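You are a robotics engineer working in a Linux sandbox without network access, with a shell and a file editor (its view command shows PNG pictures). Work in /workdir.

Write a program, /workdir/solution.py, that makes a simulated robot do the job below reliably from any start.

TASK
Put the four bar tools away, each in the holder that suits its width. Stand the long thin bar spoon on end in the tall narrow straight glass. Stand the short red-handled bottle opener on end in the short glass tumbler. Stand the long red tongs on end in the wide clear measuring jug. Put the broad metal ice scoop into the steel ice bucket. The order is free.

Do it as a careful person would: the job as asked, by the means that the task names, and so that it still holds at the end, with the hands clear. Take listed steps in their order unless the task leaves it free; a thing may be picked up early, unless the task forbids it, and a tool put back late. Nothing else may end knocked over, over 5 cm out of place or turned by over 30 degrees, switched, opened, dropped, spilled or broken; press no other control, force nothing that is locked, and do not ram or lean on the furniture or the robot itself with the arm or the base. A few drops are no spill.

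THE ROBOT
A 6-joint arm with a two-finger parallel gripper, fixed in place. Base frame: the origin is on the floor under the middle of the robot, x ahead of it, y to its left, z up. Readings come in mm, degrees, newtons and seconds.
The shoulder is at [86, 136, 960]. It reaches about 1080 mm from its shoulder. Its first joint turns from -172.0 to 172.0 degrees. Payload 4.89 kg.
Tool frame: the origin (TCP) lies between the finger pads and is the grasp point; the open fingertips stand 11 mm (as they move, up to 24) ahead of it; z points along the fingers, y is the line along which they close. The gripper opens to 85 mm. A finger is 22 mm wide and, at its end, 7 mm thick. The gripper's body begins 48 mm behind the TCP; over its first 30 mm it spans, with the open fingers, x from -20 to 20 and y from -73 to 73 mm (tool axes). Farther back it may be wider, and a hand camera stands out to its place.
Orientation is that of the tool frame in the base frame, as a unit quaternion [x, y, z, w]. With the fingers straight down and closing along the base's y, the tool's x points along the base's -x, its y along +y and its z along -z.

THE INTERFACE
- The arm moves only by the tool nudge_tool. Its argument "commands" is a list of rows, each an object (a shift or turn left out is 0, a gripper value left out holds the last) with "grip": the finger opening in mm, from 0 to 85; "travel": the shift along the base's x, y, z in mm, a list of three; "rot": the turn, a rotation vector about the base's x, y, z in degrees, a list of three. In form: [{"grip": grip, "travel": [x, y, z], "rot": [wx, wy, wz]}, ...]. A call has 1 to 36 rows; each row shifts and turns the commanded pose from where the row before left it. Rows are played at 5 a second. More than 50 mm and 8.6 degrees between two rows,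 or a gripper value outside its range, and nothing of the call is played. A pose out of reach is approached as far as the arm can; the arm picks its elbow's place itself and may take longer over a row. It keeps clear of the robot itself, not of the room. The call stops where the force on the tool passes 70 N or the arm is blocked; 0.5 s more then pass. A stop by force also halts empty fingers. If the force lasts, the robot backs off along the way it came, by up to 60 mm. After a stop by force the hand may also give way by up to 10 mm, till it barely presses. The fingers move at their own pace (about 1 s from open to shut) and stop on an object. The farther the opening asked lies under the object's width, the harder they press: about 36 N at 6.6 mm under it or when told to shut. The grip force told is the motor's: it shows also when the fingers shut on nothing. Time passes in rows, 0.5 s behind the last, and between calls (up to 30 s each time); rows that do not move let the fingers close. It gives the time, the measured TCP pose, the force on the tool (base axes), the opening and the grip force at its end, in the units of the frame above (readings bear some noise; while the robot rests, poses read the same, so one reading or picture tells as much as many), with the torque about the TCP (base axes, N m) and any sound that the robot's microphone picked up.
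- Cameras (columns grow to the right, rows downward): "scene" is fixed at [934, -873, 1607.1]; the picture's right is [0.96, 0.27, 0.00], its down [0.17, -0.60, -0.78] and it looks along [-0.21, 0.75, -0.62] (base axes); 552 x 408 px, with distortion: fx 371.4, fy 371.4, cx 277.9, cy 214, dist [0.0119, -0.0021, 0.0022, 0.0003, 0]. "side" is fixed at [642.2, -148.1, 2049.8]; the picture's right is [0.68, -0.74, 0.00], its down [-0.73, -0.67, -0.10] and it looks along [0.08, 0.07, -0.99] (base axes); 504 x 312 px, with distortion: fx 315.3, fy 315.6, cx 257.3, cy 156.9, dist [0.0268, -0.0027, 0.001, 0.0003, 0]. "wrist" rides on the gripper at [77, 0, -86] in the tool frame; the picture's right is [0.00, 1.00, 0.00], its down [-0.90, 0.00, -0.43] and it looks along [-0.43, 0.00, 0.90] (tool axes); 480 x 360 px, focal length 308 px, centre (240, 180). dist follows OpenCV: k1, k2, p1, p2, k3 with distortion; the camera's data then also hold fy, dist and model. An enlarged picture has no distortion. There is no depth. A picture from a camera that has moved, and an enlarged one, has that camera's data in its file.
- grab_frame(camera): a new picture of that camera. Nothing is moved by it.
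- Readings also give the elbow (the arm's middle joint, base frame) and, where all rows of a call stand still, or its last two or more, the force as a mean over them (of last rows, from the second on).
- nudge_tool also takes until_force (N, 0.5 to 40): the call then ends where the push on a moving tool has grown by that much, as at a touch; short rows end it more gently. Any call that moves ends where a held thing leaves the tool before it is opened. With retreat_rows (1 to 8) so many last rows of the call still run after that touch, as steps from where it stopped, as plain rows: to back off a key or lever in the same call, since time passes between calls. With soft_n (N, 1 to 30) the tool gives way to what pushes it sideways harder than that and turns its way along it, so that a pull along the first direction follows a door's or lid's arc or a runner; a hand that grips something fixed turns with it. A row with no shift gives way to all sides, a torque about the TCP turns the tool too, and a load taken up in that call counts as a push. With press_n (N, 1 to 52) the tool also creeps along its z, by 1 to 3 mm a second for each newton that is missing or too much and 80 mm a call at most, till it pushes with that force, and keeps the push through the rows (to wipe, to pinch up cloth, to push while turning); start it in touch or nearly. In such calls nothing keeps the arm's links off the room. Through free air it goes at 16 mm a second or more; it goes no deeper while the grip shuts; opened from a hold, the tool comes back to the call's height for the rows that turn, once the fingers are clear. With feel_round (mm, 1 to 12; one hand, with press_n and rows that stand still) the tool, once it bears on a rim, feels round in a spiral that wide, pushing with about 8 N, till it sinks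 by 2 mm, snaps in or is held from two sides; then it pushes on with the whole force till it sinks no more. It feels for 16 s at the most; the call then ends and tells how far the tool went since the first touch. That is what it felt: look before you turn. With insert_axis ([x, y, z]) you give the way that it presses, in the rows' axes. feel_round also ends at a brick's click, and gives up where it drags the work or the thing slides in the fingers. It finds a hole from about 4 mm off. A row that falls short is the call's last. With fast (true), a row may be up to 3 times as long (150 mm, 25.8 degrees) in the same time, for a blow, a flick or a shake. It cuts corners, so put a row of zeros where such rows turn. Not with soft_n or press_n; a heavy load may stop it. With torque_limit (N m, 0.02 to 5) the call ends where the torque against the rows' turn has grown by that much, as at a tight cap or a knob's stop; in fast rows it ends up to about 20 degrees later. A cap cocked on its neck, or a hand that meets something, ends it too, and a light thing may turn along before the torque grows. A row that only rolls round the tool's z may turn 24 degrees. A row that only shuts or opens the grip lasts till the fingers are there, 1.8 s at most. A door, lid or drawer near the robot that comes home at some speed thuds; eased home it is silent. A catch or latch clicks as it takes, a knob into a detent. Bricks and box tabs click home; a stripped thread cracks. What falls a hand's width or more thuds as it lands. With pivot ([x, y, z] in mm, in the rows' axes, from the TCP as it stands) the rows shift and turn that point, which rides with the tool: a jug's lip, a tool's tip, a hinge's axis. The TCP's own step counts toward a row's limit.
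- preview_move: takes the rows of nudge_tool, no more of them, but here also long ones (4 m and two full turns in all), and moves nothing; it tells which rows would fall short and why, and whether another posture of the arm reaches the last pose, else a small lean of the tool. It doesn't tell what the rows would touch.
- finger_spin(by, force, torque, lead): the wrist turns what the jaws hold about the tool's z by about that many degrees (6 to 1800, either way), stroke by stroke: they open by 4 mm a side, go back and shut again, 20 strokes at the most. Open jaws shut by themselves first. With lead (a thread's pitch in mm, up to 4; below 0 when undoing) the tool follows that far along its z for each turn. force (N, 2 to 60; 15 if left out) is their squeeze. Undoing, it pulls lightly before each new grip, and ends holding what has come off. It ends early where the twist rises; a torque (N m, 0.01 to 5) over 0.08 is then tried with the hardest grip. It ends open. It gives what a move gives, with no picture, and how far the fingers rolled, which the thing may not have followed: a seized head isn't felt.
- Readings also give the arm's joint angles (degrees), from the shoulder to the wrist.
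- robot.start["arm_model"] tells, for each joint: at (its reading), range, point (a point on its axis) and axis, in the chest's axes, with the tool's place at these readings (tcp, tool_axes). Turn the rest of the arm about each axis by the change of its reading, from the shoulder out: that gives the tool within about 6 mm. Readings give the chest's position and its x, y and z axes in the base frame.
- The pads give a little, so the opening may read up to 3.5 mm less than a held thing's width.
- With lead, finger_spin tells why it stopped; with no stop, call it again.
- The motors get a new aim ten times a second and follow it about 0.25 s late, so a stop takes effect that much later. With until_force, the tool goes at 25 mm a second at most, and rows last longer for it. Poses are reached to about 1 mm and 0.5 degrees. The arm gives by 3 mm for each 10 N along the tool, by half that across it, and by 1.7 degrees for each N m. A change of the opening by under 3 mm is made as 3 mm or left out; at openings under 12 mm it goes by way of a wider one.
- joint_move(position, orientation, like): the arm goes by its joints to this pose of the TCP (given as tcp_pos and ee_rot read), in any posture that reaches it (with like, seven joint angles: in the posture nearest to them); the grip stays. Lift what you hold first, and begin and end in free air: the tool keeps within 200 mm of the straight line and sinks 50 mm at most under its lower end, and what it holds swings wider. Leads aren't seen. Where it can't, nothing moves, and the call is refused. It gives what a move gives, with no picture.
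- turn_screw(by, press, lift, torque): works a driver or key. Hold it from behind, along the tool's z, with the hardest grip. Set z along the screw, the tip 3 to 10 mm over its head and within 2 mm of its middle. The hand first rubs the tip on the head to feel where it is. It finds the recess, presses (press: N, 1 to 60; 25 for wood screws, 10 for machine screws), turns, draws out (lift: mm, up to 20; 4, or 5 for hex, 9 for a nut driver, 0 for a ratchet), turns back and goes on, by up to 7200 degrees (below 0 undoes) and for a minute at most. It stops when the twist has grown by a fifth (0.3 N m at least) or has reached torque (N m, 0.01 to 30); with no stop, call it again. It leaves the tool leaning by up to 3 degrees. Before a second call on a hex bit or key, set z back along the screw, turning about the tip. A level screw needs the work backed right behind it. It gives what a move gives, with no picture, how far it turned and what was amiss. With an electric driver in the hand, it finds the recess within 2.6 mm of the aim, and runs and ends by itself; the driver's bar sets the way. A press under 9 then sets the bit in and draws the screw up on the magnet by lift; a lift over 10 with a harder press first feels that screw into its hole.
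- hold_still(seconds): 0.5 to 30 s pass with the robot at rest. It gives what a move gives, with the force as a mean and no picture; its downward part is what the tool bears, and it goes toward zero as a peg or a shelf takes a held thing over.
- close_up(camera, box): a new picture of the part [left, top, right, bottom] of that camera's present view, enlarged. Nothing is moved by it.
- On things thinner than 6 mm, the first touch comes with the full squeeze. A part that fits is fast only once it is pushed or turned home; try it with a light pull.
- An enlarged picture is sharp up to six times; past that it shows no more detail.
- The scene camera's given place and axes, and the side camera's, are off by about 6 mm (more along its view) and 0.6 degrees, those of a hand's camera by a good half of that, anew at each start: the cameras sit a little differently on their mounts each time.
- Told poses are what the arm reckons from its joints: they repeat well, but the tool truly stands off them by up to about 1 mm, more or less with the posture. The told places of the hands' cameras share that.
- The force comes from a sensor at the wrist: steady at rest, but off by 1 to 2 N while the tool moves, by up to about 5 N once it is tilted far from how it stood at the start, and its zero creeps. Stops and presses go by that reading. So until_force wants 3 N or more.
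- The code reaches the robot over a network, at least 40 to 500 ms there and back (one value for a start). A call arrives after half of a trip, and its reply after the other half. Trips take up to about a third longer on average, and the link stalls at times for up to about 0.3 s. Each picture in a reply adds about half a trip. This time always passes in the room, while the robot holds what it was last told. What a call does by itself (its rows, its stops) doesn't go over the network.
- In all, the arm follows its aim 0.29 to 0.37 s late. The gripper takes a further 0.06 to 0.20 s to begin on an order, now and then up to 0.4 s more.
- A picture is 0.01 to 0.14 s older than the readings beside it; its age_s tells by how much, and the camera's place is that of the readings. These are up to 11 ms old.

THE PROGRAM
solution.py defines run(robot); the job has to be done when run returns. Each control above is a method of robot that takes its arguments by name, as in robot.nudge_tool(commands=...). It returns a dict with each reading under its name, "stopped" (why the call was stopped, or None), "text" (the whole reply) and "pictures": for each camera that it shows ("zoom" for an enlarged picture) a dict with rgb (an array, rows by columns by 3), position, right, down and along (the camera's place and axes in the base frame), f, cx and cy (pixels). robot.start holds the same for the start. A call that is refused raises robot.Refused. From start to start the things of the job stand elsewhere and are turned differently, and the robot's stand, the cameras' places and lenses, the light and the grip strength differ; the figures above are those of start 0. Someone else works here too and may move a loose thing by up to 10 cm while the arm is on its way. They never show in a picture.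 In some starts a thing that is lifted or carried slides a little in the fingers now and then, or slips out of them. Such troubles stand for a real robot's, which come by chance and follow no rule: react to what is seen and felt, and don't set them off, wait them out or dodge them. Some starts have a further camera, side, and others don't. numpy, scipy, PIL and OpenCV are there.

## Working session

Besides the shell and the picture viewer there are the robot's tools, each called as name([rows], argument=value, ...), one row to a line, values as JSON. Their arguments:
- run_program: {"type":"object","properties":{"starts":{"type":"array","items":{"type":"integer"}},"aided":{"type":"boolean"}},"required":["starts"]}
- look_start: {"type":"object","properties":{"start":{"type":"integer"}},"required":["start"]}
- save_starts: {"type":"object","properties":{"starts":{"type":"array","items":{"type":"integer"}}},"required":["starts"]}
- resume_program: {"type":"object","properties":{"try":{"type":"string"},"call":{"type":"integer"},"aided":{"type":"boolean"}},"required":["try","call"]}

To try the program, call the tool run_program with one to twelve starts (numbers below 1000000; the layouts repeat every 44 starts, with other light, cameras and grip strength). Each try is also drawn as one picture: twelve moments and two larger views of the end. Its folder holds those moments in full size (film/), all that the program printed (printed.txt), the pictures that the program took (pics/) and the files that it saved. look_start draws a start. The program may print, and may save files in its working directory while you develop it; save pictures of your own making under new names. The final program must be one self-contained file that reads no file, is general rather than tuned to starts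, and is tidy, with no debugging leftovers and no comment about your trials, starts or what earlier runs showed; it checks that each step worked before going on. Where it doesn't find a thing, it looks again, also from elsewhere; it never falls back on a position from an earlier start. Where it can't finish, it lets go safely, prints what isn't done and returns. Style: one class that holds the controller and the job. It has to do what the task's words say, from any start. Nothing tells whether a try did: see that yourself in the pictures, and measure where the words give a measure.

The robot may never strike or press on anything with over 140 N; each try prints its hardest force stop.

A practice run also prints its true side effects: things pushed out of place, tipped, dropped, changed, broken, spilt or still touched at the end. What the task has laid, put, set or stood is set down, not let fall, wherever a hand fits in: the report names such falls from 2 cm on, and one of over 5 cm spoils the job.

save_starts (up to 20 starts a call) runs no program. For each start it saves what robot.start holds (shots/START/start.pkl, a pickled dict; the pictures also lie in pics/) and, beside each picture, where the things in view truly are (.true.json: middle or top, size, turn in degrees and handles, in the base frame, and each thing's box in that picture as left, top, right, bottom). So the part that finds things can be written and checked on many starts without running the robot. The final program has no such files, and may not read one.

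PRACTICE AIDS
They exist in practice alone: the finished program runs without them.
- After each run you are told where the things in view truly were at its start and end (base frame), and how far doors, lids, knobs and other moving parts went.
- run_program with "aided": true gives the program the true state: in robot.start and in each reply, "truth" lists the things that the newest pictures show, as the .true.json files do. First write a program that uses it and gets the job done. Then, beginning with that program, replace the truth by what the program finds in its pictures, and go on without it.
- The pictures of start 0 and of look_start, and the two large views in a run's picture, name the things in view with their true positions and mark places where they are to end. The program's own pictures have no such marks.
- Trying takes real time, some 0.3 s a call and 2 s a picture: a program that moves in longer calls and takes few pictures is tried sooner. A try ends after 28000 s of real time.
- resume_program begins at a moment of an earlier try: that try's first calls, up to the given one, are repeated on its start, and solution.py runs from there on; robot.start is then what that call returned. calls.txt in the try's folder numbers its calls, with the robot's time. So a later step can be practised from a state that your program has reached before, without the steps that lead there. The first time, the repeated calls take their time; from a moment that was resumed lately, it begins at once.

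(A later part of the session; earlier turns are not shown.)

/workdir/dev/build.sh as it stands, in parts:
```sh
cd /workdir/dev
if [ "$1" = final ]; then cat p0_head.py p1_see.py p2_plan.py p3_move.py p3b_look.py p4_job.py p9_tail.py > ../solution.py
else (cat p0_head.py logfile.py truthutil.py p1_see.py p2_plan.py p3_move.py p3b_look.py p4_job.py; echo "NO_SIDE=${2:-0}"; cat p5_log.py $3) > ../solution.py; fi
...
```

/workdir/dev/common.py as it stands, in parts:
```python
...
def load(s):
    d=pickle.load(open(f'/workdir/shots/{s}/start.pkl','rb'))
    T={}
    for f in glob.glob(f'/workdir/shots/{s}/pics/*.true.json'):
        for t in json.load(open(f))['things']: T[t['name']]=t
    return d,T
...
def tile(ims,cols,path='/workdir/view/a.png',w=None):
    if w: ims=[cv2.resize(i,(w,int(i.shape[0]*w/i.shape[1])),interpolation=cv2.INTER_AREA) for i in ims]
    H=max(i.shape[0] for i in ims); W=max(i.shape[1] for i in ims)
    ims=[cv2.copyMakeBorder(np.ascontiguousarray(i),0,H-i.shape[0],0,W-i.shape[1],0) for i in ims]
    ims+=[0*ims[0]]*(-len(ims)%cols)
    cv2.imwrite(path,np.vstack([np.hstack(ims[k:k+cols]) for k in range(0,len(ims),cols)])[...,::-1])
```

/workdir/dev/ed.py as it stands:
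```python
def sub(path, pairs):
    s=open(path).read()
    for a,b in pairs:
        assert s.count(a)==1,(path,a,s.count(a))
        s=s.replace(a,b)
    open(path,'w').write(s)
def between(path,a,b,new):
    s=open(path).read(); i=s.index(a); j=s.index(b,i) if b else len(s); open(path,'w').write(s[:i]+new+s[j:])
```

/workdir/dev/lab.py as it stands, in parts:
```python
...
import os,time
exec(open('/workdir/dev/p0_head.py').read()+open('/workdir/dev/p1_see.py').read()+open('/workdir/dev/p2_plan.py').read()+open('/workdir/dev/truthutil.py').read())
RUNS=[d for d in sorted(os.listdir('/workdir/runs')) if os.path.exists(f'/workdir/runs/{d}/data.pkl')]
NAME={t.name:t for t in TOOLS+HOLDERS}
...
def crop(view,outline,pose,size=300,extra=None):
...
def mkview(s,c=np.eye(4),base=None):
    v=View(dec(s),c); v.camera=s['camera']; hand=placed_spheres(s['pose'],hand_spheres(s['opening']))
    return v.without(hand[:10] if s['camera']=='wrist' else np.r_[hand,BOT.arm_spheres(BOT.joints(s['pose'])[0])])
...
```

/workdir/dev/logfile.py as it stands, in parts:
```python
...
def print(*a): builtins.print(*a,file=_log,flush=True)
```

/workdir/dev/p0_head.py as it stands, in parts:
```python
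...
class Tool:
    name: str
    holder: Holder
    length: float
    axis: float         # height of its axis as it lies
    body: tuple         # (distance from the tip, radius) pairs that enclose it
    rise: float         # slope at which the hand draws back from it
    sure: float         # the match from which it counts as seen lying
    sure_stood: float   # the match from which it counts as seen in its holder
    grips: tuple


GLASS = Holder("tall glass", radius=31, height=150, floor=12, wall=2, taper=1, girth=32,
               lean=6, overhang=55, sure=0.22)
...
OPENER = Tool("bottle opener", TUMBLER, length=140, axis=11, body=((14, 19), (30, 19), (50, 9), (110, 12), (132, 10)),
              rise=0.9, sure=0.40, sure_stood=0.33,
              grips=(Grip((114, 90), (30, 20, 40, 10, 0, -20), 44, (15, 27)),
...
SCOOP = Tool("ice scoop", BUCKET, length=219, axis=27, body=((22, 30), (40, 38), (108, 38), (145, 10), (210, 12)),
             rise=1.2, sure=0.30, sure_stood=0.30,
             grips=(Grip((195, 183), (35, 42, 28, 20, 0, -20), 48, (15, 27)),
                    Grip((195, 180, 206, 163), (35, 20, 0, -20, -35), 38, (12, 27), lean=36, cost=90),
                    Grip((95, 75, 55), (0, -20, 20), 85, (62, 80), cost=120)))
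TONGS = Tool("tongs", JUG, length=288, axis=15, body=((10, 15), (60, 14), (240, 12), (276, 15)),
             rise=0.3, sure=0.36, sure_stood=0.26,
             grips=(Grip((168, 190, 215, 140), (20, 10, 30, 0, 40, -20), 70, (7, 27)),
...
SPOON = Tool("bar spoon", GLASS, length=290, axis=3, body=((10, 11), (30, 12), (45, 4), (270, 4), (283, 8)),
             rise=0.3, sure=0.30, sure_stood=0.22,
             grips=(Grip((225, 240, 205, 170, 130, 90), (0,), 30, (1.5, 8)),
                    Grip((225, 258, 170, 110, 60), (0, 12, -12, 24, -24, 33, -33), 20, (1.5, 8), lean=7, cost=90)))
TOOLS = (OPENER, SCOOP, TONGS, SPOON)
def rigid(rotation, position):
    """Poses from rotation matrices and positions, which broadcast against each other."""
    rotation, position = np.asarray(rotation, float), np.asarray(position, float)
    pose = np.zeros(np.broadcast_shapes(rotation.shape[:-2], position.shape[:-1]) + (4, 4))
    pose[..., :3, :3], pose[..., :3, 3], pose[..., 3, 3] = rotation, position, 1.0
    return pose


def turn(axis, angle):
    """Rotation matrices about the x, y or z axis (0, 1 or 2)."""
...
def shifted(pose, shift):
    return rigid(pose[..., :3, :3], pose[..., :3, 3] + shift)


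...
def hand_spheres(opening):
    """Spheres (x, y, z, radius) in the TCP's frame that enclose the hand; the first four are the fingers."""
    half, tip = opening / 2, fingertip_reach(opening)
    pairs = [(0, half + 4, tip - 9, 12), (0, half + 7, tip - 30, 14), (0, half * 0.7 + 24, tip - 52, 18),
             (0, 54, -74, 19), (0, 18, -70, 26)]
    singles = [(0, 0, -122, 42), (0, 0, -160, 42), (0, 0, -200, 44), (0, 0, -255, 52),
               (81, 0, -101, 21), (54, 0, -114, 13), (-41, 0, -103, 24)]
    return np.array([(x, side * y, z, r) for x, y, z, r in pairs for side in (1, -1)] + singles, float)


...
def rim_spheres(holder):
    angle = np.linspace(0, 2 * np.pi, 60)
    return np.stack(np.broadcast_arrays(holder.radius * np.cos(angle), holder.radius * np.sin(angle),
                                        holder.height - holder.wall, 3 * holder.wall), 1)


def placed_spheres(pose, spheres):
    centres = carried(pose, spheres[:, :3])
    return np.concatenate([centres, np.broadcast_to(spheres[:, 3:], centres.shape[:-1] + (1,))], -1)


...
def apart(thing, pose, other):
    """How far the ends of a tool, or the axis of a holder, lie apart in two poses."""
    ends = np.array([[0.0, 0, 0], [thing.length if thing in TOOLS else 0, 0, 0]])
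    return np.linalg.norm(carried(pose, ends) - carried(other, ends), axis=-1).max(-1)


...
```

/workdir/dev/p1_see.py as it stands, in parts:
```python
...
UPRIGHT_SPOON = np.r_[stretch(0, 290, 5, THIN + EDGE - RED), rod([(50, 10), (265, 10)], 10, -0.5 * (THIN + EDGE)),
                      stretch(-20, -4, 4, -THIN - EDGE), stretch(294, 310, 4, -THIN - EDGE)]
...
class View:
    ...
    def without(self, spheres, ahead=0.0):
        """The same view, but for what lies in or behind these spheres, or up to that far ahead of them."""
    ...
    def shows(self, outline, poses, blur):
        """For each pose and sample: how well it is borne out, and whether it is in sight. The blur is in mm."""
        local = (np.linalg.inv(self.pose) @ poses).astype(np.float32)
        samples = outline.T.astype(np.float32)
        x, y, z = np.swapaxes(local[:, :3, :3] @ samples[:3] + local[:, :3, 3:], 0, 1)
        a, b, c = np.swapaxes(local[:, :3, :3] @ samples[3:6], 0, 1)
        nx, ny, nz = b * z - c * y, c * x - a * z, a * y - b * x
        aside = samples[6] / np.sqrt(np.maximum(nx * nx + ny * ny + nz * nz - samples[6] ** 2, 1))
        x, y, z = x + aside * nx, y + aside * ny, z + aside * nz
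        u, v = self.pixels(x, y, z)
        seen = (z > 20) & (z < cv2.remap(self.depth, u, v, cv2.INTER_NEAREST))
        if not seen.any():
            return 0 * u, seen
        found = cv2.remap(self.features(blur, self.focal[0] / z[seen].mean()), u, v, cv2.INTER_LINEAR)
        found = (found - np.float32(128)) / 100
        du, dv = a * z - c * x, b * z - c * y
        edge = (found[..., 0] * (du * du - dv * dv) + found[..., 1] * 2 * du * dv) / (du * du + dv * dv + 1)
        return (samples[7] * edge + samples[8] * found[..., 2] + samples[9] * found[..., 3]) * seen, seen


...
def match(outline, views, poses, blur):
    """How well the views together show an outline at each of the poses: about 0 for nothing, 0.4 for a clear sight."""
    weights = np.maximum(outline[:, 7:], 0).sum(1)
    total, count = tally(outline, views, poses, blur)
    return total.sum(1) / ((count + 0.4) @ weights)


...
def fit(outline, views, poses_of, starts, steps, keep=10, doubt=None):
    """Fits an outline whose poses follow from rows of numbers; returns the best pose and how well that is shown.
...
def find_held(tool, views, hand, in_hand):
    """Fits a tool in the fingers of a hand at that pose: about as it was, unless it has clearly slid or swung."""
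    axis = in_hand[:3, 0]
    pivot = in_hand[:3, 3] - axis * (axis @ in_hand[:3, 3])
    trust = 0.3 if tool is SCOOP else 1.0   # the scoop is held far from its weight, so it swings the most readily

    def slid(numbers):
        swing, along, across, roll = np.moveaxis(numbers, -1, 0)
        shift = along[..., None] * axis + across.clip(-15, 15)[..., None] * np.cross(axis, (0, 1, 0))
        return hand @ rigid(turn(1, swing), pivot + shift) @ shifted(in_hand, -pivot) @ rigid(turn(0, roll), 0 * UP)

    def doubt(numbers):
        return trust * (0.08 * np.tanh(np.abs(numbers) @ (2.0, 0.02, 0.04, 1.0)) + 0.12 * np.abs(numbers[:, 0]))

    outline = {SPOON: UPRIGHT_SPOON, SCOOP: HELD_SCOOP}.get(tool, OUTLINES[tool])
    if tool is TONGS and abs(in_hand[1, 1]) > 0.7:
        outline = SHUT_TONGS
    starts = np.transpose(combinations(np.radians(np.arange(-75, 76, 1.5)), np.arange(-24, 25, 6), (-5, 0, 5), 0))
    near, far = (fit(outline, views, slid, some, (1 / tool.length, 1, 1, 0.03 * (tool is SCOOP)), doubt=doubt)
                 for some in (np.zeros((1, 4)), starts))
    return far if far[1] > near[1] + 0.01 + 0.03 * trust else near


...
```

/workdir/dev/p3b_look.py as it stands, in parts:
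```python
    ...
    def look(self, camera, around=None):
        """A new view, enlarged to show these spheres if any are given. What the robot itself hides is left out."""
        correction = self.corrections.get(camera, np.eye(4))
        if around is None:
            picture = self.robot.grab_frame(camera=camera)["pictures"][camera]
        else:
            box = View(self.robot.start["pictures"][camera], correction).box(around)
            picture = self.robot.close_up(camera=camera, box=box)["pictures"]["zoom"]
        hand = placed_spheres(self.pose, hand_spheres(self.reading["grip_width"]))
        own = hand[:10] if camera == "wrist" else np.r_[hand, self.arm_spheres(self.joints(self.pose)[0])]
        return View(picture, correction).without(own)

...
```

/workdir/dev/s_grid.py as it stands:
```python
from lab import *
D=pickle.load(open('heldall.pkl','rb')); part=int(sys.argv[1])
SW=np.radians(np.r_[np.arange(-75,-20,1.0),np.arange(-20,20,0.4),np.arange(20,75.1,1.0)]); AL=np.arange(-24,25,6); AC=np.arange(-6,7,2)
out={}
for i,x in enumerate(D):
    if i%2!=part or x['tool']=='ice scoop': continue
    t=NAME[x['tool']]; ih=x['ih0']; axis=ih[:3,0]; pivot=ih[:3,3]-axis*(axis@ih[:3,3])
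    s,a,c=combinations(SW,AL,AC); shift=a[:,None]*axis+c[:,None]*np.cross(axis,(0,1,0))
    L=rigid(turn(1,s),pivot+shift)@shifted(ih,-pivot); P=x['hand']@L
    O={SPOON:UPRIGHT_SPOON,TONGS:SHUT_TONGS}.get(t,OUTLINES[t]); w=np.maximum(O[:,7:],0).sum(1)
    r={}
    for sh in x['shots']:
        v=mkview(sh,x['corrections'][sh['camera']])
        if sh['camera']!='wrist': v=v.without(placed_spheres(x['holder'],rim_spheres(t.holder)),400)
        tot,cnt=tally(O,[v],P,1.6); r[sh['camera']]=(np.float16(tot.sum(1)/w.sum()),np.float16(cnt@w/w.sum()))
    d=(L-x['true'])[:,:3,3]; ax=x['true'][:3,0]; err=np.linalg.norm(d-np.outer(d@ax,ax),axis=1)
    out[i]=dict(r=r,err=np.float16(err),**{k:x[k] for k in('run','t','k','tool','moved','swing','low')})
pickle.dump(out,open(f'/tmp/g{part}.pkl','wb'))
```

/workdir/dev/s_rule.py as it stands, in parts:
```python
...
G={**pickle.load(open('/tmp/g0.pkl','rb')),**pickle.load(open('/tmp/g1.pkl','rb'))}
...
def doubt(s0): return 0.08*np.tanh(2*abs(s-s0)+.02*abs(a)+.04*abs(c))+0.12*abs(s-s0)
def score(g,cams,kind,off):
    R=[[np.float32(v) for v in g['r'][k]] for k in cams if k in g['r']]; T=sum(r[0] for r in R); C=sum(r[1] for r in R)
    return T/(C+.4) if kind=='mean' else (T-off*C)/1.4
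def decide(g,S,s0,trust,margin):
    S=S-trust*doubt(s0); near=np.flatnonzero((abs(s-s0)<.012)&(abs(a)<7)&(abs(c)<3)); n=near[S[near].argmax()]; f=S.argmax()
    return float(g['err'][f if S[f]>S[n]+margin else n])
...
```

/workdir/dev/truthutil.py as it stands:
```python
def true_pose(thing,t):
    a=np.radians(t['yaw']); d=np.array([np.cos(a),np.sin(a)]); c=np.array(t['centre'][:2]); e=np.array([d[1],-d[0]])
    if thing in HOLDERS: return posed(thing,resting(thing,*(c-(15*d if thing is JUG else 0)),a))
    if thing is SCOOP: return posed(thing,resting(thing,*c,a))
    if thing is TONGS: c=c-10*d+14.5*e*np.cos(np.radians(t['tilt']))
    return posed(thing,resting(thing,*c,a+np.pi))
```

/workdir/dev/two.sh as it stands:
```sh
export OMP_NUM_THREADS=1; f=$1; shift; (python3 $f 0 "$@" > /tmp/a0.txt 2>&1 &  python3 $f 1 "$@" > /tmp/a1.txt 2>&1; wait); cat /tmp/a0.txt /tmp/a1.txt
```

```bash
cd /workdir/dev; cat > s_bad.py <<'EOF'
from s_rule import *
D=pickle.load(open('heldall.pkl','rb'))
for i,g in sorted(G.items()):
    if g['tool']!='bar spoon': continue
    x=D[i]; sc=[q for q in x['shots'] if q['camera']=='scene'][0]; hand=x['hand']; sight=hand[:3,3]-sc['position']; side=abs(hand[:3,1]@sight)/np.linalg.norm(sight)
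    E={cams:[int(decide(g,score(g,cams,'sum',.1),np.radians(d+(g['swing'] if d else 0)),1,.04)) for d in(0,-4,4,-9,9,-20,20)] for cams in(('scene',),('scene','side'))}
    vis={c:round(float(r[1][g['err'].argmin()]),2) for c,r in g['r'].items() if c!='wrist'}
    if max(map(max,E.values()))>(22 if g['low'] else 12) or vis['scene']<.6 and not g['low']: print(i,g['run'],g['k'],'LOW' if g['low'] else '',f"sw{g['swing']:.0f} side_on {side:.2f}",vis,*E.values())
EOF
python3 s_bad.py; rm -rf __pycache__
```

```text
33 012_start16 1 LOW sw-0 side_on 0.57 {'scene': 0.62, 'side': 0.52} [3, 2, 10, 40, 8, 47, 8] [3, 3, 10, 3, 7, 3, 7]
41 012_start19 1 LOW sw-1 side_on 0.54 {'scene': 0.83, 'side': 0.84} [2, 7, 10, 0, 28, 55, 57] [0, 7, 8, 1, 28, 1, 36]
53 012_start20 2 LOW sw-3 side_on 0.71 {'scene': 0.76, 'side': 0.21} [4, 4, 4, 4, 37, 4, 37] [23, 23, 23, 23, 23, 23, 23]
69 012_start7 1  sw-11 side_on 0.62 {'scene': 0.88, 'side': 0.83} [6, 25, 6, 25, 35, 25, 193] [6, 5, 6, 5, 6, 4, 6]
72 012_start7 0  sw-1 side_on 0.53 {'scene': 0.88, 'side': 0.76} [5, 3, 14, 3, 6, 3, 6] [6, 1, 6, 1, 6, 1, 0]
80 012_start8 0  sw0 side_on 0.39 {'scene': 0.57, 'side': 0.21} [1, 10, 15, 6, 4, 82, 4] [31, 31, 31, 31, 31, 31, 31]
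81 012_start8 1 LOW sw-0 side_on 0.36 {'scene': 0.55, 'side': 0.26} [0, 11, 2, 37, 34, 77, 79] [27, 27, 27, 27, 27, 27, 27]
102 013_start17 0  sw-1 side_on 0.43 {'scene': 0.69, 'side': 0.26} [5, 8, 13, 8, 11, 8, 11] [5, 7, 13, 7, 11, 7, 7]
104 013_start17 2 LOW sw-1 side_on 0.41 {'scene': 0.57, 'side': 0.24} [5, 13, 12, 55, 9, 55, 75] [0, 13, 12, 53, 8, 53, 75]
123 013_start22 1 LOW sw1 side_on 0.39 {'scene': 0.66, 'side': 0.45} [1, 2, 1, 2, 45, 2, 45] [1, 1, 0, 1, 0, 0, 0]
125 013_start22 3 LOW sw0 side_on 0.39 {'scene': 0.71, 'side': 0.45} [1, 1, 1, 1, 1, 1, 46] [1, 1, 2, 1, 2, 2, 2]
127 013_start22 5 LOW sw1 side_on 0.39 {'scene': 0.71, 'side': 0.48} [1, 1, 0, 1, 0, 1, 48] [1, 1, 0, 33, 0, 1, 0]
129 013_start22 1 LOW sw-0 side_on 0.39 {'scene': 0.71, 'side': 0.69} [2, 2, 4, 2, 4, 2, 48] [2, 4, 4, 4, 4, 4, 4]
131 013_start22 3 LOW sw-0 side_on 0.39 {'scene': 0.72, 'side': 0.72} [0, 0, 4, 0, 4, 2, 48] [2, 3, 4, 3, 4, 4, 4]
133 013_start22 5 LOW sw1 side_on 0.39 {'scene': 0.71, 'side': 0.45} [1, 0, 0, 0, 44, 0, 47] [0, 0, 0, 0, 0, 0, 0]
135 013_start22 1 LOW sw-0 side_on 0.38 {'scene': 0.69, 'side': 0.47} [2, 4, 4, 4, 4, 4, 50] [1, 3, 3, 34, 3, 3, 3]
137 013_start22 3 LOW sw-0 side_on 0.38 {'scene': 0.69, 'side': 0.47} [2, 4, 4, 4, 47, 2, 47] [2, 4, 4, 4, 4, 4, 4]
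139 013_start22 5 LOW sw-0 side_on 0.39 {'scene': 0.69, 'side': 0.48} [2, 3, 3, 3, 3, 3, 48] [2, 3, 3, 3, 3, 3, 3]
143 013_start22 1 LOW sw1 side_on 0.40 {'scene': 0.67, 'side': 0.5} [1, 1, 1, 1, 1, 1, 55] [1, 1, 0, 1, 0, 0, 0]
147 013_start22 5 LOW sw0 side_on 0.40 {'scene': 0.71, 'side': 0.55} [0, 0, 0, 0, 0, 0, 54] [0, 1, 1, 1, 1, 1, 1]
149 013_start22 1 LOW sw-1 side_on 0.39 {'scene': 0.69, 'side': 0.45} [3, 3, 4, 3, 4, 3, 50] [3, 3, 3, 3, 4, 3, 4]
151 013_start22 3 LOW sw0 side_on 0.38 {'scene': 0.71, 'side': 0.47} [0, 0, 0, 0, 0, 0, 45] [0, 0, 0, 34, 0, 34, 0]
153 013_start22 5 LOW sw0 side_on 0.39 {'scene': 0.72, 'side': 0.53} [0, 0, 2, 0, 0, 0, 43] [0, 0, 0, 34, 0, 0, 0]
155 013_start22 1 LOW sw1 side_on 0.39 {'scene': 0.76, 'side': 0.81} [2, 2, 1, 0, 1, 0, 46] [0, 0, 0, 0, 0, 0, 0]
159 013_start22 5 LOW sw-0 side_on 0.39 {'scene': 0.72, 'side': 0.5} [0, 0, 0, 0, 0, 0, 51] [0, 0, 4, 2, 4, 2, 2]
161 013_start22 1 LOW sw0 side_on 0.39 {'scene': 0.69, 'side': 0.59} [1, 1, 0, 1, 0, 0, 54] [0, 0, 1, 0, 1, 1, 1]
163 013_start22 3 LOW sw1 side_on 0.39 {'scene': 0.66, 'side': 0.64} [0, 4, 0, 4, 0, 1, 54] [1, 1, 1, 1, 1, 1, 1]
165 013_start22 5 LOW sw-1 side_on 0.39 {'scene': 0.71, 'side': 0.91} [4, 2, 4, 2, 3, 2, 61] [2, 3, 3, 3, 3, 3, 3]
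169 013_start22 3 LOW sw-1 side_on 0.39 {'scene': 0.66, 'side': 0.66} [2, 2, 5, 2, 5, 2, 62] [1, 3, 3, 3, 3, 3, 3]
173 013_start22 1 LOW sw-1 side_on 0.38 {'scene': 0.69, 'side': 0.52} [3, 3, 3, 3, 3, 3, 3] [2, 2, 4, 31, 4, 31, 4]
175 013_start22 3 LOW sw-1 side_on 0.38 {'scene': 0.71, 'side': 0.5} [3, 3, 3, 3, 3, 3, 50] [3, 3, 3, 3, 3, 3, 3]
181 013_start22 3 LOW sw0 side_on 0.39 {'scene': 0.72, 'side': 0.86} [1, 1, 1, 1, 46, 1, 46] [1, 1, 1, 1, 1, 1, 1]
183 013_start22 5 LOW sw-1 side_on 0.39 {'scene': 0.71, 'side': 0.45} [2, 2, 2, 2, 2, 2, 49] [2, 2, 4, 2, 4, 2, 4]
185 013_start22 1 LOW sw-0 side_on 0.40 {'scene': 0.69, 'side': 0.64} [1, 1, 3, 1, 3, 1, 56] [1, 2, 2, 2, 2, 2, 2]
187 013_start22 3 LOW sw1 side_on 0.39 {'scene': 0.69, 'side': 0.6} [0, 0, 1, 0, 1, 0, 60] [1, 0, 0, 0, 0, 0, 0]
189 013_start22 5 LOW sw-0 side_on 0.40 {'scene': 0.69, 'side': 0.64} [3, 3, 4, 3, 4, 3, 62] [1, 4, 4, 4, 4, 4, 4]
191 013_start22 1 LOW sw-1 side_on 0.39 {'scene': 0.69, 'side': 0.59} [3, 3, 3, 3, 3, 3, 51] [3, 3, 4, 3, 4, 4, 4]
193 013_start22 3 LOW sw1 side_on 0.38 {'scene': 0.72, 'side': 0.69} [0, 1, 1, 1, 43, 1, 45] [0, 0, 0, 0, 0, 0, 0]
195 013_start22 5 LOW sw1 side_on 0.39 {'scene': 0.69, 'side': 0.43} [0, 0, 1, 0, 1, 0, 47] [0, 0, 1, 33, 1, 0, 1]
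199 013_start22 3 LOW sw-1 side_on 0.38 {'scene': 0.69, 'side': 0.47} [3, 3, 3, 3, 3, 3, 51] [2, 2, 4, 2, 4, 2, 4]
201 013_start22 5 LOW sw-1 side_on 0.38 {'scene': 0.67, 'side': 0.53} [3, 0, 3, 0, 3, 0, 48] [3, 3, 3, 3, 3, 3, 3]
215 013_start25 0  sw0 side_on 0.68 {'scene': 0.84, 'side': 0.31} [3, 3, 3, 3, 3, 3, 3] [3, 3, 3, 3, 3, 122, 3]
216 013_start25 1 LOW sw1 side_on 0.61 {'scene': 0.76, 'side': 0.38} [1, 1, 1, 1, 1, 1, 1] [2, 2, 1, 2, 1, 106, 1]
232 014_start22 1 LOW sw1 side_on 0.39 {'scene': 0.69} [1, 1, 0, 1, 0, 1, 41] [1, 1, 0, 1, 0, 1, 41]
247 014_start24 1 LOW sw0 side_on 0.74 {'scene': 0.81} [3, 3, 3, 32, 3, 32, 3] [3, 3, 3, 32, 3, 32, 3]
255 014_start26 0  sw-1 side_on 0.18 {'scene': 0.52} [4, 9, 12, 9, 11, 9, 11] [4, 9, 12, 9, 11, 9, 11]
256 014_start26 1  sw-1 side_on 0.18 {'scene': 0.59} [9, 9, 12, 9, 9, 9, 9] [9, 9, 12, 9, 9, 9, 9]
257 014_start26 2 LOW sw-0 side_on 0.15 {'scene': 0.47} [0, 54, 12, 54, 54, 58, 59] [0, 54, 12, 54, 54, 58, 59]
294 014_start30 2 LOW sw-4 side_on 0.44 {'scene': 0.64} [3, 5, 3, 5, 3, 67, 79] [3, 5, 3, 5, 3, 67, 79]
343 018_start165 0  sw-0 side_on 0.37 {'scene': 0.81, 'side': 0.86} [1, 1, 4, 1, 4, 1, 87] [0, 0, 0, 0, 1, 0, 1]
344 018_start165 1  sw-0 side_on 0.36 {'scene': 0.71, 'side': 0.67} [3, 7, 14, 7, 10, 7, 51] [0, 0, 2, 0, 2, 2, 2]
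346 018_start165 3 LOW sw-0 side_on 0.31 {'scene': 0.62, 'side': 0.6} [1, 3, 3, 3, 53, 79, 53] [1, 2, 2, 2, 2, 2, 2]
357 018_start23 0  sw-0 side_on 0.86 {'scene': 0.91, 'side': 0.53} [1, 1, 2, 36, 2, 1, 2] [0, 0, 0, 0, 0, 3, 3]
359 018_start23 2 LOW sw-1 side_on 0.80 {'scene': 0.79, 'side': 0.33} [2, 2, 2, 2, 2, 2, 2] [2, 23, 23, 23, 23, 23, 23]
393 018_start39 2 LOW sw1 side_on 0.69 {'scene': 0.79, 'side': 0.5} [1, 1, 15, 1, 38, 52, 38] [1, 0, 38, 0, 38, 1, 38]
417 018_start41 2 LOW sw-0 side_on 0.71 {'scene': 0.76, 'side': 0.24} [0, 0, 0, 0, 31, 1, 78] [0, 0, 5, 0, 5, 5, 5]
461 025_start210 0  sw-0 side_on 0.34 {'scene': 0.83, 'side': 0.97} [2, 3, 2, 3, 34, 3, 3] [1, 0, 0, 0, 0, 0, 0]
462 025_start210 1  sw0 side_on 0.32 {'scene': 0.31, 'side': 0.86} [19, 19, 16, 40, 33, 56, 76] [0, 18, 3, 1, 3, 0, 108]
463 025_start210 2  sw-0 side_on 0.32 {'scene': 0.29, 'side': 0.69} [3, 38, 16, 40, 32, 78, 78] [0, 1, 0, 38, 0, 39, 96]
464 025_start210 3  sw1 side_on 0.32 {'scene': 0.33, 'side': 0.81} [3, 16, 18, 34, 32, 79, 79] [1, 1, 0, 0, 0, 0, 0]
465 025_start210 4 LOW sw-1 side_on 0.27 {'scene': 0.26, 'side': 0.69} [55, 55, 55, 55, 37, 55, 77] [4, 17, 6, 54, 6, 57, 76]
```

```bash
cd /workdir/dev; cat > /tmp/e2.py <<'EOF'
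from ed import sub
sub("p0_head.py", [('''             (0, 54, -74, 19), (0, 18, -70, 26)]''','''             (0, half * 0.35 + 40, tip / 2 - 63, 17), (0, 54, -74, 19), (0, 18, -70, 26)]''')])
sub("p3b_look.py", [("hand[:10]","hand[:12]")])
sub("lab.py", [("hand[:10]","hand[:12]")])
EOF
PYTHONPATH=. python3 /tmp/e2.py; sh two.sh s_grid.py; cat > s_rule2.py <<'EOF'
from s_rule import *
import warnings; warnings.simplefilter('ignore')
def gated(g,cams,gate,s0):
    k=np.argmin(abs(s-s0)+abs(a)+abs(c))
    return [q for q in cams if q in g['r'] and (q=='wrist' or g['r'][q][1][k]>gate)]
def one(g,cams,gate,kind,off,trust,margin,d):
    s0=np.radians(d+(g['swing'] if d else 0)); C=gated(g,cams,gate,s0)
    if not C: return float(g['err'][np.argmin(abs(s-s0)+abs(a)+abs(c))])
    return decide(g,score(g,C,kind,off),s0,trust,margin)
for tool,camsets in(('bar spoon',(('scene',),('scene','side'))),('bottle opener',(('scene','wrist'),('scene','side','wrist'))),('tongs',(('scene','wrist'),('scene','side','wrist')))):
    X=[g for g in G.values() if g['tool']==tool and not g['low']]
    for cams in camsets:
      for gate in(0,.55):
       for kind,off,trust,margin in(('mean',0,1,.04),('mean',0,.5,.025),('sum',.15,.7,.03)):
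        line=f'{tool[-6:]} {"+".join(cams):17}{gate:4} {kind:4} {trust:3}:'
        for ds in(0,(-4,4),(-9,9),(-20,20)):
            e=np.array([one(g,cams,gate,kind,off,trust,margin,d) for g in X for d in np.atleast_1d(ds)])
            line+=f' | {np.percentile(e,90):3.0f} {(e>18).mean()*100:4.1f}% {e.max():3.0f}'
        print(line)
EOF
python3 s_rule2.py; rm -rf __pycache__
```

```text
 spoon scene               0 mean   1: |   6  0.0%  11 |  10  1.0%  26 |   9  4.6%  40 |   8  4.1% 191
 spoon scene               0 mean 0.5: |   6  2.0% 194 |   7  1.5%  44 |   7  3.1%  55 |   9  4.6% 201
 spoon scene               0 sum  0.7: |   6  0.0%  10 |  10  1.0%  26 |   9  4.1%  40 |   9  4.6% 191
 spoon scene            0.55 mean   1: |   6  0.0%  11 |  11  0.5%  26 |  35 16.8%  39 |  78 29.6% 191
 spoon scene            0.55 mean 0.5: |   6  1.0% 194 |   8  0.5%  26 |  35 15.8%  39 |  78 30.1% 201
 spoon scene            0.55 sum  0.7: |   6  0.0%  10 |  10  0.5%  26 |  35 16.3%  39 |  78 30.1% 191
 spoon scene+side          0 mean   1: |   6  1.0%  31 |   7  0.5%  31 |   7  1.0%  31 |   6  1.0%  31
 spoon scene+side          0 mean 0.5: |   6  1.0%  31 |   7  0.5%  31 |   6  1.0%  31 |   6  1.0%  31
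 spoon scene+side          0 sum  0.7: |   6  1.0%  31 |   7  0.5%  31 |   6  1.0%  31 |   6  1.5% 123
 spoon scene+side       0.55 mean   1: |   6  0.0%  11 |   7  0.0%  16 |  23 10.2%  38 |  77 23.5%  85
 spoon scene+side       0.55 mean 0.5: |   6  0.0%  11 |   6  0.0%  16 |  23 10.2%  38 |  77 23.5%  85
 spoon scene+side       0.55 sum  0.7: |   6  0.0%  10 |   6  0.0%  16 |  23 10.2%  38 |  77 24.0% 162
opener scene+wrist         0 mean   1: |   9  0.0%  17 |   9  0.0%  17 |  16  8.2%  22 |  18 10.7%  46
opener scene+wrist         0 mean 0.5: |   9  0.0%  17 |   9  0.0%  17 |  14  4.9%  46 |  15  4.1%  46
opener scene+wrist         0 sum  0.7: |  10  0.0%  17 |  10  0.0%  17 |  14  5.7%  20 |  17  9.8%  43
opener scene+wrist      0.55 mean   1: |  14  6.6%  34 |  13  5.7%  34 |  19 18.0%  34 |  41 24.6%  46
opener scene+wrist      0.55 mean 0.5: |  16  6.6%  31 |  15  5.7%  34 |  19 18.9%  46 |  41 19.7%  46
opener scene+wrist      0.55 sum  0.7: |  14  4.9%  63 |  13  4.1%  63 |  19 18.0%  61 |  41 22.1%  66
opener scene+side+wrist    0 mean   1: |   9  1.6%  20 |   9  0.0%  15 |  17  8.2%  23 |  27 11.5%  44
opener scene+side+wrist    0 mean 0.5: |   9  0.0%  17 |   9  0.0%  16 |  11  0.8%  19 |  11  1.6%  39
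opener scene+side+wrist    0 sum  0.7: |  10  0.0%  17 |  10  0.0%  16 |  11  1.6%  19 |  16  6.6%  42
opener scene+side+wrist 0.55 mean   1: |  14  6.6%  34 |  12  4.9%  34 |  19 17.2%  34 |  41 23.0%  46
opener scene+side+wrist 0.55 mean 0.5: |  16  6.6%  31 |  13  4.9%  34 |  19 18.0%  46 |  39 18.0%  46
opener scene+side+wrist 0.55 sum  0.7: |  14  4.9%  63 |  12  3.3%  63 |  19 17.2%  61 |  41 20.5%  66
tongs scene+wrist         0 mean   1: |   5  0.0%  12 |   9  0.0%  12 |   6  0.0%  14 |   6  0.0%  14
tongs scene+wrist         0 mean 0.5: |   5  0.0%  12 |   8  0.0%  12 |   5  0.0%  14 |   5  0.0%  14
tongs scene+wrist         0 sum  0.7: |   5  0.0%  12 |   9  0.0%  12 |   6  0.0%  14 |   6  0.0%  14
tongs scene+wrist      0.55 mean   1: |   5  0.0%  12 |   9  0.0%  12 |   6  0.0%  14 |   6  0.0%  14
tongs scene+wrist      0.55 mean 0.5: |   5  0.0%  12 |   8  0.0%  12 |   5  0.0%  14 |   5  0.0%  14
tongs scene+wrist      0.55 sum  0.7: |   5  0.0%  12 |   9  0.0%  12 |   6  0.0%  14 |   6  0.0%  14
tongs scene+side+wrist    0 mean   1: |   5  0.0%  12 |   9  0.0%  14 |   5  0.0%  12 |   5  0.0%  12
tongs scene+side+wrist    0 mean 0.5: |   5  0.0%  12 |   5  0.0%  12 |   5  0.0%  12 |   5  0.0%  12
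tongs scene+side+wrist    0 sum  0.7: |   5  0.0%  12 |   5  0.0%  12 |   5  0.0%  12 |   5  0.0%  12
tongs scene+side+wrist 0.55 mean   1: |   5  0.0%  12 |  10  0.0%  14 |   5  0.0%  12 |   5  0.0%  12
tongs scene+side+wrist 0.55 mean 0.5: |   5  0.0%  12 |   5  0.0%  12 |   5  0.0%  12 |   5  0.0%  13
tongs scene+side+wrist 0.55 sum  0.7: |   5  0.0%  12 |   7  0.0%  12 |   5  0.0%  12 |   5  0.0%  12
```

```bash
cd /workdir/dev; cat > s_bad2.py <<'EOF'
from s_rule import *
import s_rule
sR,aR,cR=s,a,c
from lab import *
D=pickle.load(open('heldall.pkl','rb')); ims=[]
for i,g in sorted(G.items()):
    if g['tool']!='bar spoon' or g['low']: continue
    x=D[i]; ih=x['ih0']; axis=ih[:3,0]; pivot=ih[:3,3]-axis*(axis@ih[:3,3])
    for cams in(('scene',),('scene','side')):
        if cams[-1] not in g['r']: continue
        E=[decide(g,score(g,cams,'mean',0),np.radians(d+(g['swing'] if d else 0)),1,.04) for d in(0,-4,4,-9,9)]
        if max(E)>18:
            d=(0,-4,4,-9,9)[np.argmax(E)]; S=score(g,cams,'mean',0)-doubt(np.radians(d+g['swing'])); k=np.flatnonzero(g['err']==np.float16(max(E))); k=k[S[k].argmax()]
            L=rigid(turn(1,sR[k]),pivot+aR[k]*axis+cR[k]*np.cross(axis,(0,1,0)))@shifted(ih,-pivot)
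            sh=[q for q in x['shots'] if q['camera']==cams[-1]][0]; v=mkview(sh,x['corrections'][cams[-1]]).without(placed_spheres(x['holder'],rim_spheres(GLASS)),400)
            v.rgb=np.where((v.depth<9e3)[...,None],v.rgb*0.75+[40,0,0],v.rgb).astype(np.uint8)
            ims.append(crop(v,UPRIGHT_SPOON[:58:4],x['hand']@x['true'],300,[(UPRIGHT_SPOON[:58:4],x['hand']@L,(255,0,0))]))
            print(i,g['run'],g['k'],cams,np.round(E),np.round(score(g,cams,'mean',0)[[np.flatnonzero(g['err']<5)[score(g,cams,'mean',0)[g['err']<5].argmax()],k]],2))
tile(ims[:10],5,'/tmp/m.png')
EOF
python3 s_bad2.py; rm -rf __pycache__
```

```text
69 012_start7 1 ('scene',) [ 7. 26.  1. 26. 35.] [0.2  0.11]
80 012_start8 0 ('scene', 'side') [31. 31. 31. 31. 31.] [0.27 0.38]
357 018_start23 0 ('scene',) [ 1.  1.  3. 36.  3.] [0.23 0.18]
462 025_start210 1 ('scene',) [ 1. 14. 17. 40. 32.] [0.15 0.16]
463 025_start210 2 ('scene',) [ 1. 17. 14. 39. 32.] [0.16 0.14]
464 025_start210 3 ('scene',) [ 3. 16. 19. 33. 36.] [0.18 0.11]
```

View /tmp/m.png

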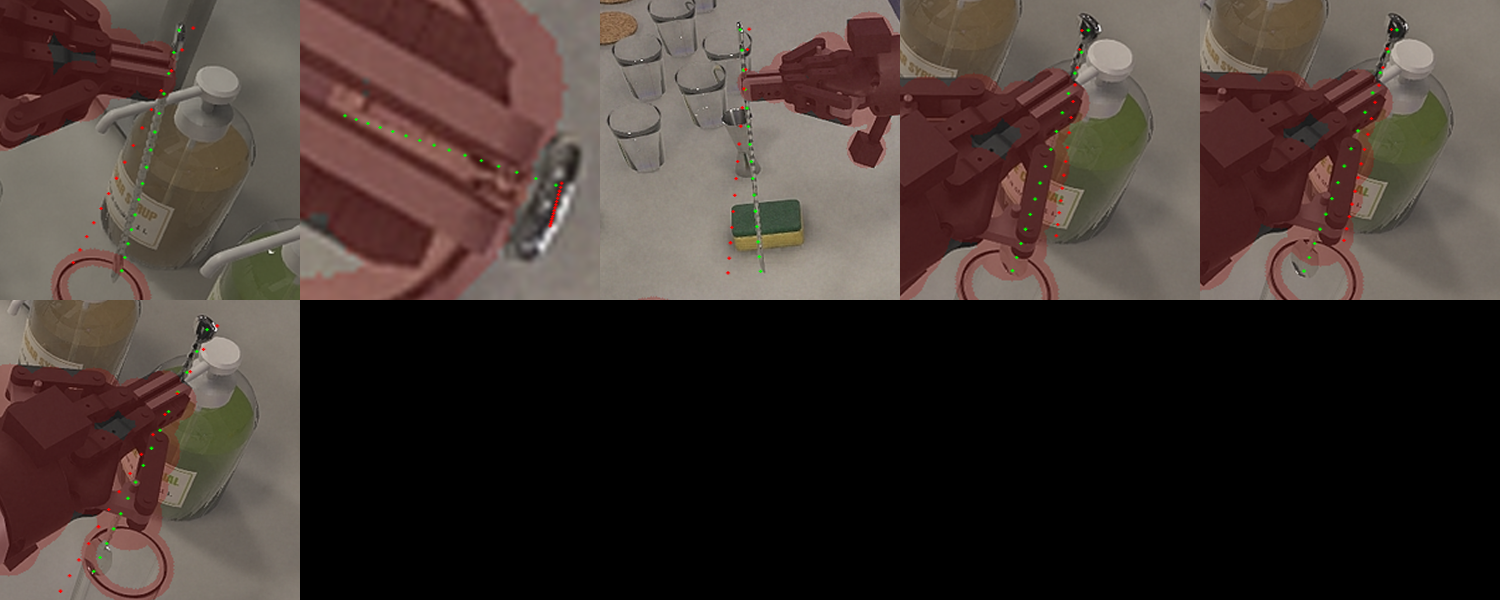

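```bash
cd /workdir/dev; cat > /tmp/e3.py <<'EOF'
from ed import sub, between
sub("p0_head.py", [
('''    sure: float         # the match from which it counts as seen lying
''','''    steady: float       # how surely it keeps its place between the fingers, from 0 to 1
    sure: float         # the match from which it counts as seen lying
'''),
("rise=0.9, sure","rise=0.9, steady=0.5, sure"),("rise=1.2, sure","rise=1.2, steady=0.3, sure"),
("rise=0.3, sure=0.36","rise=0.3, steady=0.5, sure=0.36"),("rise=0.3, sure=0.30","rise=0.3, steady=0.9, sure=0.30")])
sub("p1_see.py", [
('''        aside = samples[6] / np.sqrt(np.maximum(nx * nx + ny * ny + nz * nz - samples[6] ** 2, 1))
''','''        crosswise = np.sqrt(np.maximum(nx * nx + ny * ny + nz * nz - samples[6] ** 2, 1))
        aside = samples[6] / crosswise
'''),
('''        seen = (z > 20) & (z < cv2.remap(self.depth, u, v, cv2.INTER_NEAREST))
''','''        seen = (z > 20) & (z < cv2.remap(self.depth, u, v, cv2.INTER_NEAREST)) & (crosswise > 0.1 * z)
'''),
('''    trust = 0.3 if tool is SCOOP else 1.0   # the scoop is held far from its weight, so it swings the most readily
''',''),
('''        return trust * (0.08 * np.tanh(np.abs(numbers) @ (2.0, 0.02, 0.04, 1.0)) + 0.12 * np.abs(numbers[:, 0]))
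''','''        return tool.steady * (0.08 * np.tanh(np.abs(numbers) @ (2, 0.02, 0.04, 1)) + 0.12 * np.abs(numbers[:, 0]))
'''),
('''    near, far = (fit(outline, views, slid, some, (1 / tool.length, 1, 1, 0.03 * (tool is SCOOP)), doubt=doubt)
                 for some in (np.zeros((1, 4)), starts))
    return far if far[1] > near[1] + 0.01 + 0.03 * trust else near
''','''    steps = (1 / tool.length, 1, 1, 0.03 * (tool is SCOOP))
    far = fit(outline, views, slid, starts, steps, doubt=doubt)
    near = fit(outline, views, slid, np.zeros((1, 4)), steps,
               doubt=lambda tries: doubt(tries) + 0.02 * (apart(tool, slid(tries), hand @ in_hand) / 6) ** 2)
    return far if far[1] > near[1] + 0.01 + 0.03 * tool.steady else near
''')])
EOF
PYTHONPATH=. python3 /tmp/e3.py; cat > s_real.py <<'EOF'
from lab import *
D=pickle.load(open('heldall.pkl','rb')); part=int(sys.argv[1]); out=[]; rnd=np.random.default_rng(part)
for i,x in enumerate(D):
    if (i//2+i)%2!=part: continue
    t=NAME[x['tool']]
    if x['low'] and (t is SCOOP or x['run']=='013_start22' and x['k']>1): continue
    V={q['camera']:mkview(q,x['corrections'][q['camera']]) for q in x['shots']}
    V={c:v if c=='wrist' else v.without(placed_spheres(x['holder'],rim_spheres(t.holder)),400) for c,v in V.items()}
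    if t is SPOON: V.pop('wrist',0)
    for d in (0,) if x['low'] else (0,5*rnd.choice((-1,1)),12*rnd.choice((-1,1))):
        axis=x['true'][:3,0]; pivot=x['true'][:3,3]-axis*(axis@x['true'][:3,3])
        prior=rigid(turn(1,np.radians(d)),pivot)@shifted(x['true'],-pivot) if d else x['true'] if x['low'] else x['ih0']
        for side in (0,1)[:1+('side' in V)]:
            P,seen=find_held(t,[v for c,v in V.items() if side or c!='side'],x['hand'],prior)
            L=np.linalg.inv(x['hand'])@P if seen>.13 else prior; e=(L-x['true'])[:3,3]
            out.append((i,t.name,x['run'],bool(x['low']),abs(d),side,'side' in V,'wrist' in V,np.linalg.norm(e-axis*(e@axis)),e@axis,seen))
pickle.dump(out,open(f'/tmp/r{part}.pkl','wb'))
EOF
cat > s_real2.py <<'EOF'
import pickle,numpy as np
R=pickle.load(open('/tmp/r0.pkl','rb'))+pickle.load(open('/tmp/r1.pkl','rb'))
for t in sorted({r[1] for r in R}):
    for side in(0,1):
        line=f'{t[-6:]:6} side{side}'
        for low,d in((0,0),(0,5),(0,12),(1,0)):
            X=[r for r in R if r[1]==t and r[3]==low and r[4]==d and r[5]==side and r[6]]
            if X: e=np.array([r[8] for r in X]); line+=f' | n{len(X):3} p90 {np.percentile(e,90):3.0f} >18:{(e>18).sum():2} max {e.max():3.0f} al {np.abs([r[9] for r in X]).max():2.0f}'
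        print(line)
print([(r[0],r[1][-5:],r[3],r[4],r[5],r[7],int(r[8]),round(float(r[10]),2)) for r in R if r[8]>18 and r[4]==0])
EOF
time sh two.sh s_real.py; python3 s_real2.py; rm -rf __pycache__
```

```text
 spoon side0 | n 88 p90   5 >18: 0 max  10 al 46 | n 88 p90   8 >18: 5 max  44 al 21 | n 88 p90  47 >18:26 max  52 al 49 | n 40 p90   4 >18: 0 max   7 al  2
 spoon side1 | n 88 p90   5 >18: 0 max   9 al  4 | n 88 p90   6 >18: 0 max  16 al 38 | n 88 p90  50 >18:26 max  56 al 38 | n 40 p90   4 >18: 0 max   8 al 10
opener side0 | n 49 p90  13 >18: 0 max  17 al 24 | n 49 p90  14 >18: 1 max  43 al 28 | n 49 p90  16 >18: 3 max  42 al 34 | n 30 p90  12 >18: 0 max  17 al 15
opener side1 | n 49 p90  10 >18: 0 max  16 al 18 | n 49 p90  12 >18: 0 max  15 al 19 | n 49 p90  12 >18: 1 max  24 al 20 | n 30 p90  13 >18: 1 max  26 al 19
 scoop side0 | n 67 p90   7 >18: 0 max  15 al  5 | n 67 p90  12 >18: 1 max  87 al  9 | n 67 p90  17 >18: 7 max  92 al 36
 scoop side1 | n 67 p90   5 >18: 0 max  12 al  4 | n 67 p90  10 >18: 0 max  17 al  5 | n 67 p90   7 >18: 1 max  21 al  4
tongs  side0 | n 42 p90   5 >18: 0 max  12 al  7 | n 42 p90   5 >18: 0 max  12 al  7 | n 42 p90   6 >18: 0 max  13 al  7 | n 27 p90   3 >18: 0 max  12 al  3
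tongs  side1 | n 42 p90   5 >18: 0 max  12 al  6 | n 42 p90   5 >18: 0 max  12 al  7 | n 42 p90   5 >18: 0 max  13 al  7 | n 27 p90   4 >18: 0 max  11 al  4
[(373, 'pener', True, 0, 1, True, 26, 0.37)]
real	1m42.031s
user	3m16.207s
sys	0m2.684s
```

```bash
cd /workdir/dev; cat > s_dbg.py <<'EOF'
from lab import *
D=pickle.load(open('heldall.pkl','rb'))
R=pickle.load(open('/tmp/r0.pkl','rb'))+pickle.load(open('/tmp/r1.pkl','rb'))
for t in TOOLS:
    al=np.array([(x['true']-x['ih0'])[:3,3]@x['ih0'][:3,0] for x in D if x['tool']==t.name and abs(x['swing'])<10]); print(t.name,'true along',np.percentile(al,[0,2,10,50,90,98,100]).round())
    for d in(0,5,12): print('   est err along',d,np.percentile([abs(r[9]) for r in R if r[1]==t.name and r[4]==d],[50,90,95,98]).round())
_fit=fit; got=[]
def fit(*a,**k):
    r=_fit(*a,**k); got.append(r); return r
n=0
for r in R:
    if r[1]=='bar spoon' and r[4]==12 and r[8]>18 and r[5]==0 and n<12:
        n+=1; x=D[r[0]]; t=SPOON
        V=[mkview(q,x['corrections'][q['camera']]).without(placed_spheres(x['holder'],rim_spheres(t.holder)),400) for q in x['shots'] if q['camera']=='scene']
        line=f"{r[0]} {r[2]} truth {match(UPRIGHT_SPOON,V,(x['hand']@x['true'])[None],1.6)[0]:.2f} b4 {match(UPRIGHT_SPOON,V,(x['hand']@x['true'])[None],4)[0]:.2f}"
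        for d in(-12,12):
            axis=x['true'][:3,0]; pivot=x['true'][:3,3]-axis*(axis@x['true'][:3,3]); prior=rigid(turn(1,np.radians(d)),pivot)@shifted(x['true'],-pivot)
            got.clear(); find_held(t,V,x['hand'],prior)
            line+=' | '+' '.join(f"{g[1]:.2f}/{apart(t,g[0],x['hand']@x['true']):.0f}" for g in got)
        print(line)
EOF
python3 s_dbg.py; rm -rf __pycache__
```

```text
bottle opener true along [-5. -4. -2.  0.  3.  4.  4.]
   est err along 0 [ 2.  8. 12. 16.]
   est err along 5 [ 2.  9. 11. 18.]
   est err along 12 [ 2. 11. 15. 22.]
ice scoop true along [-4. -3. -2. -0.  2.  4.  4.]
   est err along 0 [1. 3. 4. 4.]
   est err along 5 [2. 4. 4. 5.]
   est err along 12 [ 2.  4.  5. 14.]
tongs true along [-6. -3. -2.  0.  2.  5.  5.]
   est err along 0 [1. 3. 4. 5.]
   est err along 5 [1. 5. 6. 7.]
   est err along 12 [1. 5. 5. 6.]
bar spoon true along [-4. -4. -2. -0.  2.  3.  4.]
   est err along 0 [1. 2. 3. 3.]
   est err along 5 [ 1.  3.  4. 10.]
   est err along 12 [ 2.  5.  6. 14.]
72 012_start7 truth 0.17 b4 0.13 |  | 
124 013_start22 truth 0.28 b4 0.17 |  | 
132 013_start22 truth 0.29 b4 0.18 |  | 
152 013_start22 truth 0.30 b4 0.18 |  | 
160 013_start22 truth 0.30 b4 0.16 |  | 
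168 013_start22 truth 0.31 b4 0.18 |  | 
172 013_start22 truth 0.30 b4 0.18 |  | 
180 013_start22 truth 0.30 b4 0.18 |  | 
200 013_start22 truth 0.30 b4 0.18 |  | 
231 014_start22 truth 0.31 b4 0.18 |  | 
255 014_start26 truth 0.12 b4 0.10 |  | 
256 014_start26 truth 0.14 b4 0.10 |  | 
```

```bash
cd /workdir/dev; sed -i 's/^n=0$/n=0; import lab; lab.fit=fit/; s/and n<12:/and n<12 and not(r[2]=="013_start22" and r[0]>135):/' s_dbg.py; python3 s_dbg.py | tail -12; rm -rf __pycache__
```

```text
   est err along 12 [ 2.  5.  6. 14.]
72 012_start7 truth 0.17 b4 0.13 | 0.12/42 0.10/48 | 0.14/54 0.03/45
124 013_start22 truth 0.28 b4 0.17 | 0.25/4 0.06/50 | 0.08/39 0.05/49
132 013_start22 truth 0.29 b4 0.18 | 0.26/4 0.05/50 | 0.08/42 0.07/51
231 014_start22 truth 0.31 b4 0.18 | 0.27/2 0.06/51 | 0.11/57 0.07/53
255 014_start26 truth 0.12 b4 0.10 | 0.13/33 0.02/42 | 0.14/30 0.02/45
256 014_start26 truth 0.14 b4 0.10 | 0.12/40 0.04/47 | 0.12/38 0.08/39
463 025_start210 truth 0.15 b4 0.15 | 0.15/55 0.10/53 | 0.12/16 0.12/49
464 025_start210 truth 0.17 b4 0.19 | 0.16/41 0.12/43 | 0.12/4 0.11/47
69 012_start7 truth 0.15 b4 0.13 | 0.13/30 0.09/56 | 0.18/41 0.06/43
126 013_start22 truth 0.29 b4 0.17 | 0.25/3 0.06/51 | 0.08/39 0.06/51
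462 025_start210 truth 0.13 b4 0.14 | 0.17/50 0.13/53 | 0.10/40 0.10/46
```

```bash
cd /workdir/dev; cat > /tmp/e4.py <<'EOF'
from ed import sub, between
sub("p1_see.py", [
('''np.arange(-24, 25, 6), (-5, 0, 5), 0))''','''(-6, 0, 6), (-5, 0, 5), 0))'''),
('''        return tool.steady * (0.08 * np.tanh(np.abs(numbers) @ (2, 0.02, 0.04, 1)) + 0.12 * np.abs(numbers[:, 0]))
''','''        change = np.abs(numbers)
        return tool.steady * (0.08 * np.tanh(change @ (2, 0.02, 0.04, 1)) + change @ (0.12, 0.002, 0, 0))
''')])
EOF
PYTHONPATH=. python3 /tmp/e4.py; sed -i "s/if x\['low'\] and (t is SCOOP or x\['run'\]=='013_start22' and x\['k'\]>1): continue/if x['low'] and t is SCOOP or x['run']=='013_start22' and 128<i<203: continue/" s_real.py; sh two.sh s_real.py; python3 s_real2.py; rm -rf __pycache__
```

```text
 spoon side0 | n 52 p90   7 >18: 0 max  10 al  4 | n 52 p90  10 >18: 4 max  27 al  3 | n 52 p90  46 >18: 7 max  67 al 16 | n 32 p90   3 >18: 0 max   7 al  1
 spoon side1 | n 52 p90   5 >18: 0 max   8 al  4 | n 52 p90   7 >18: 0 max   8 al  4 | n 52 p90   7 >18: 1 max  46 al  5 | n 32 p90   4 >18: 0 max   4 al  1
opener side0 | n 48 p90  11 >18: 0 max  16 al  8 | n 48 p90  11 >18: 0 max  15 al 11 | n 48 p90  14 >18: 1 max  26 al 12 | n 29 p90  11 >18: 0 max  17 al  8
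opener side1 | n 48 p90  11 >18: 1 max  20 al 12 | n 48 p90  11 >18: 0 max  15 al 10 | n 48 p90  12 >18: 1 max  29 al 12 | n 29 p90  12 >18: 1 max  27 al 15
 scoop side0 | n 67 p90   7 >18: 0 max  16 al  5 | n 67 p90  10 >18: 1 max  28 al  7 | n 67 p90  11 >18: 4 max  83 al 20
 scoop side1 | n 67 p90   5 >18: 0 max  16 al  4 | n 67 p90   7 >18: 0 max  17 al  5 | n 67 p90   7 >18: 0 max  17 al  5
tongs  side0 | n 42 p90   5 >18: 0 max  13 al  7 | n 42 p90   6 >18: 0 max  12 al  5 | n 42 p90   6 >18: 0 max  13 al  7 | n 27 p90   4 >18: 0 max  11 al  3
tongs  side1 | n 42 p90   5 >18: 0 max  12 al  4 | n 42 p90   5 >18: 0 max  12 al  6 | n 42 p90   5 >18: 0 max  13 al  6 | n 27 p90   4 >18: 0 max  11 al  4
[(372, 'pener', False, 0, 1, True, 19, 0.35), (373, 'pener', True, 0, 1, True, 26, 0.36)]
```

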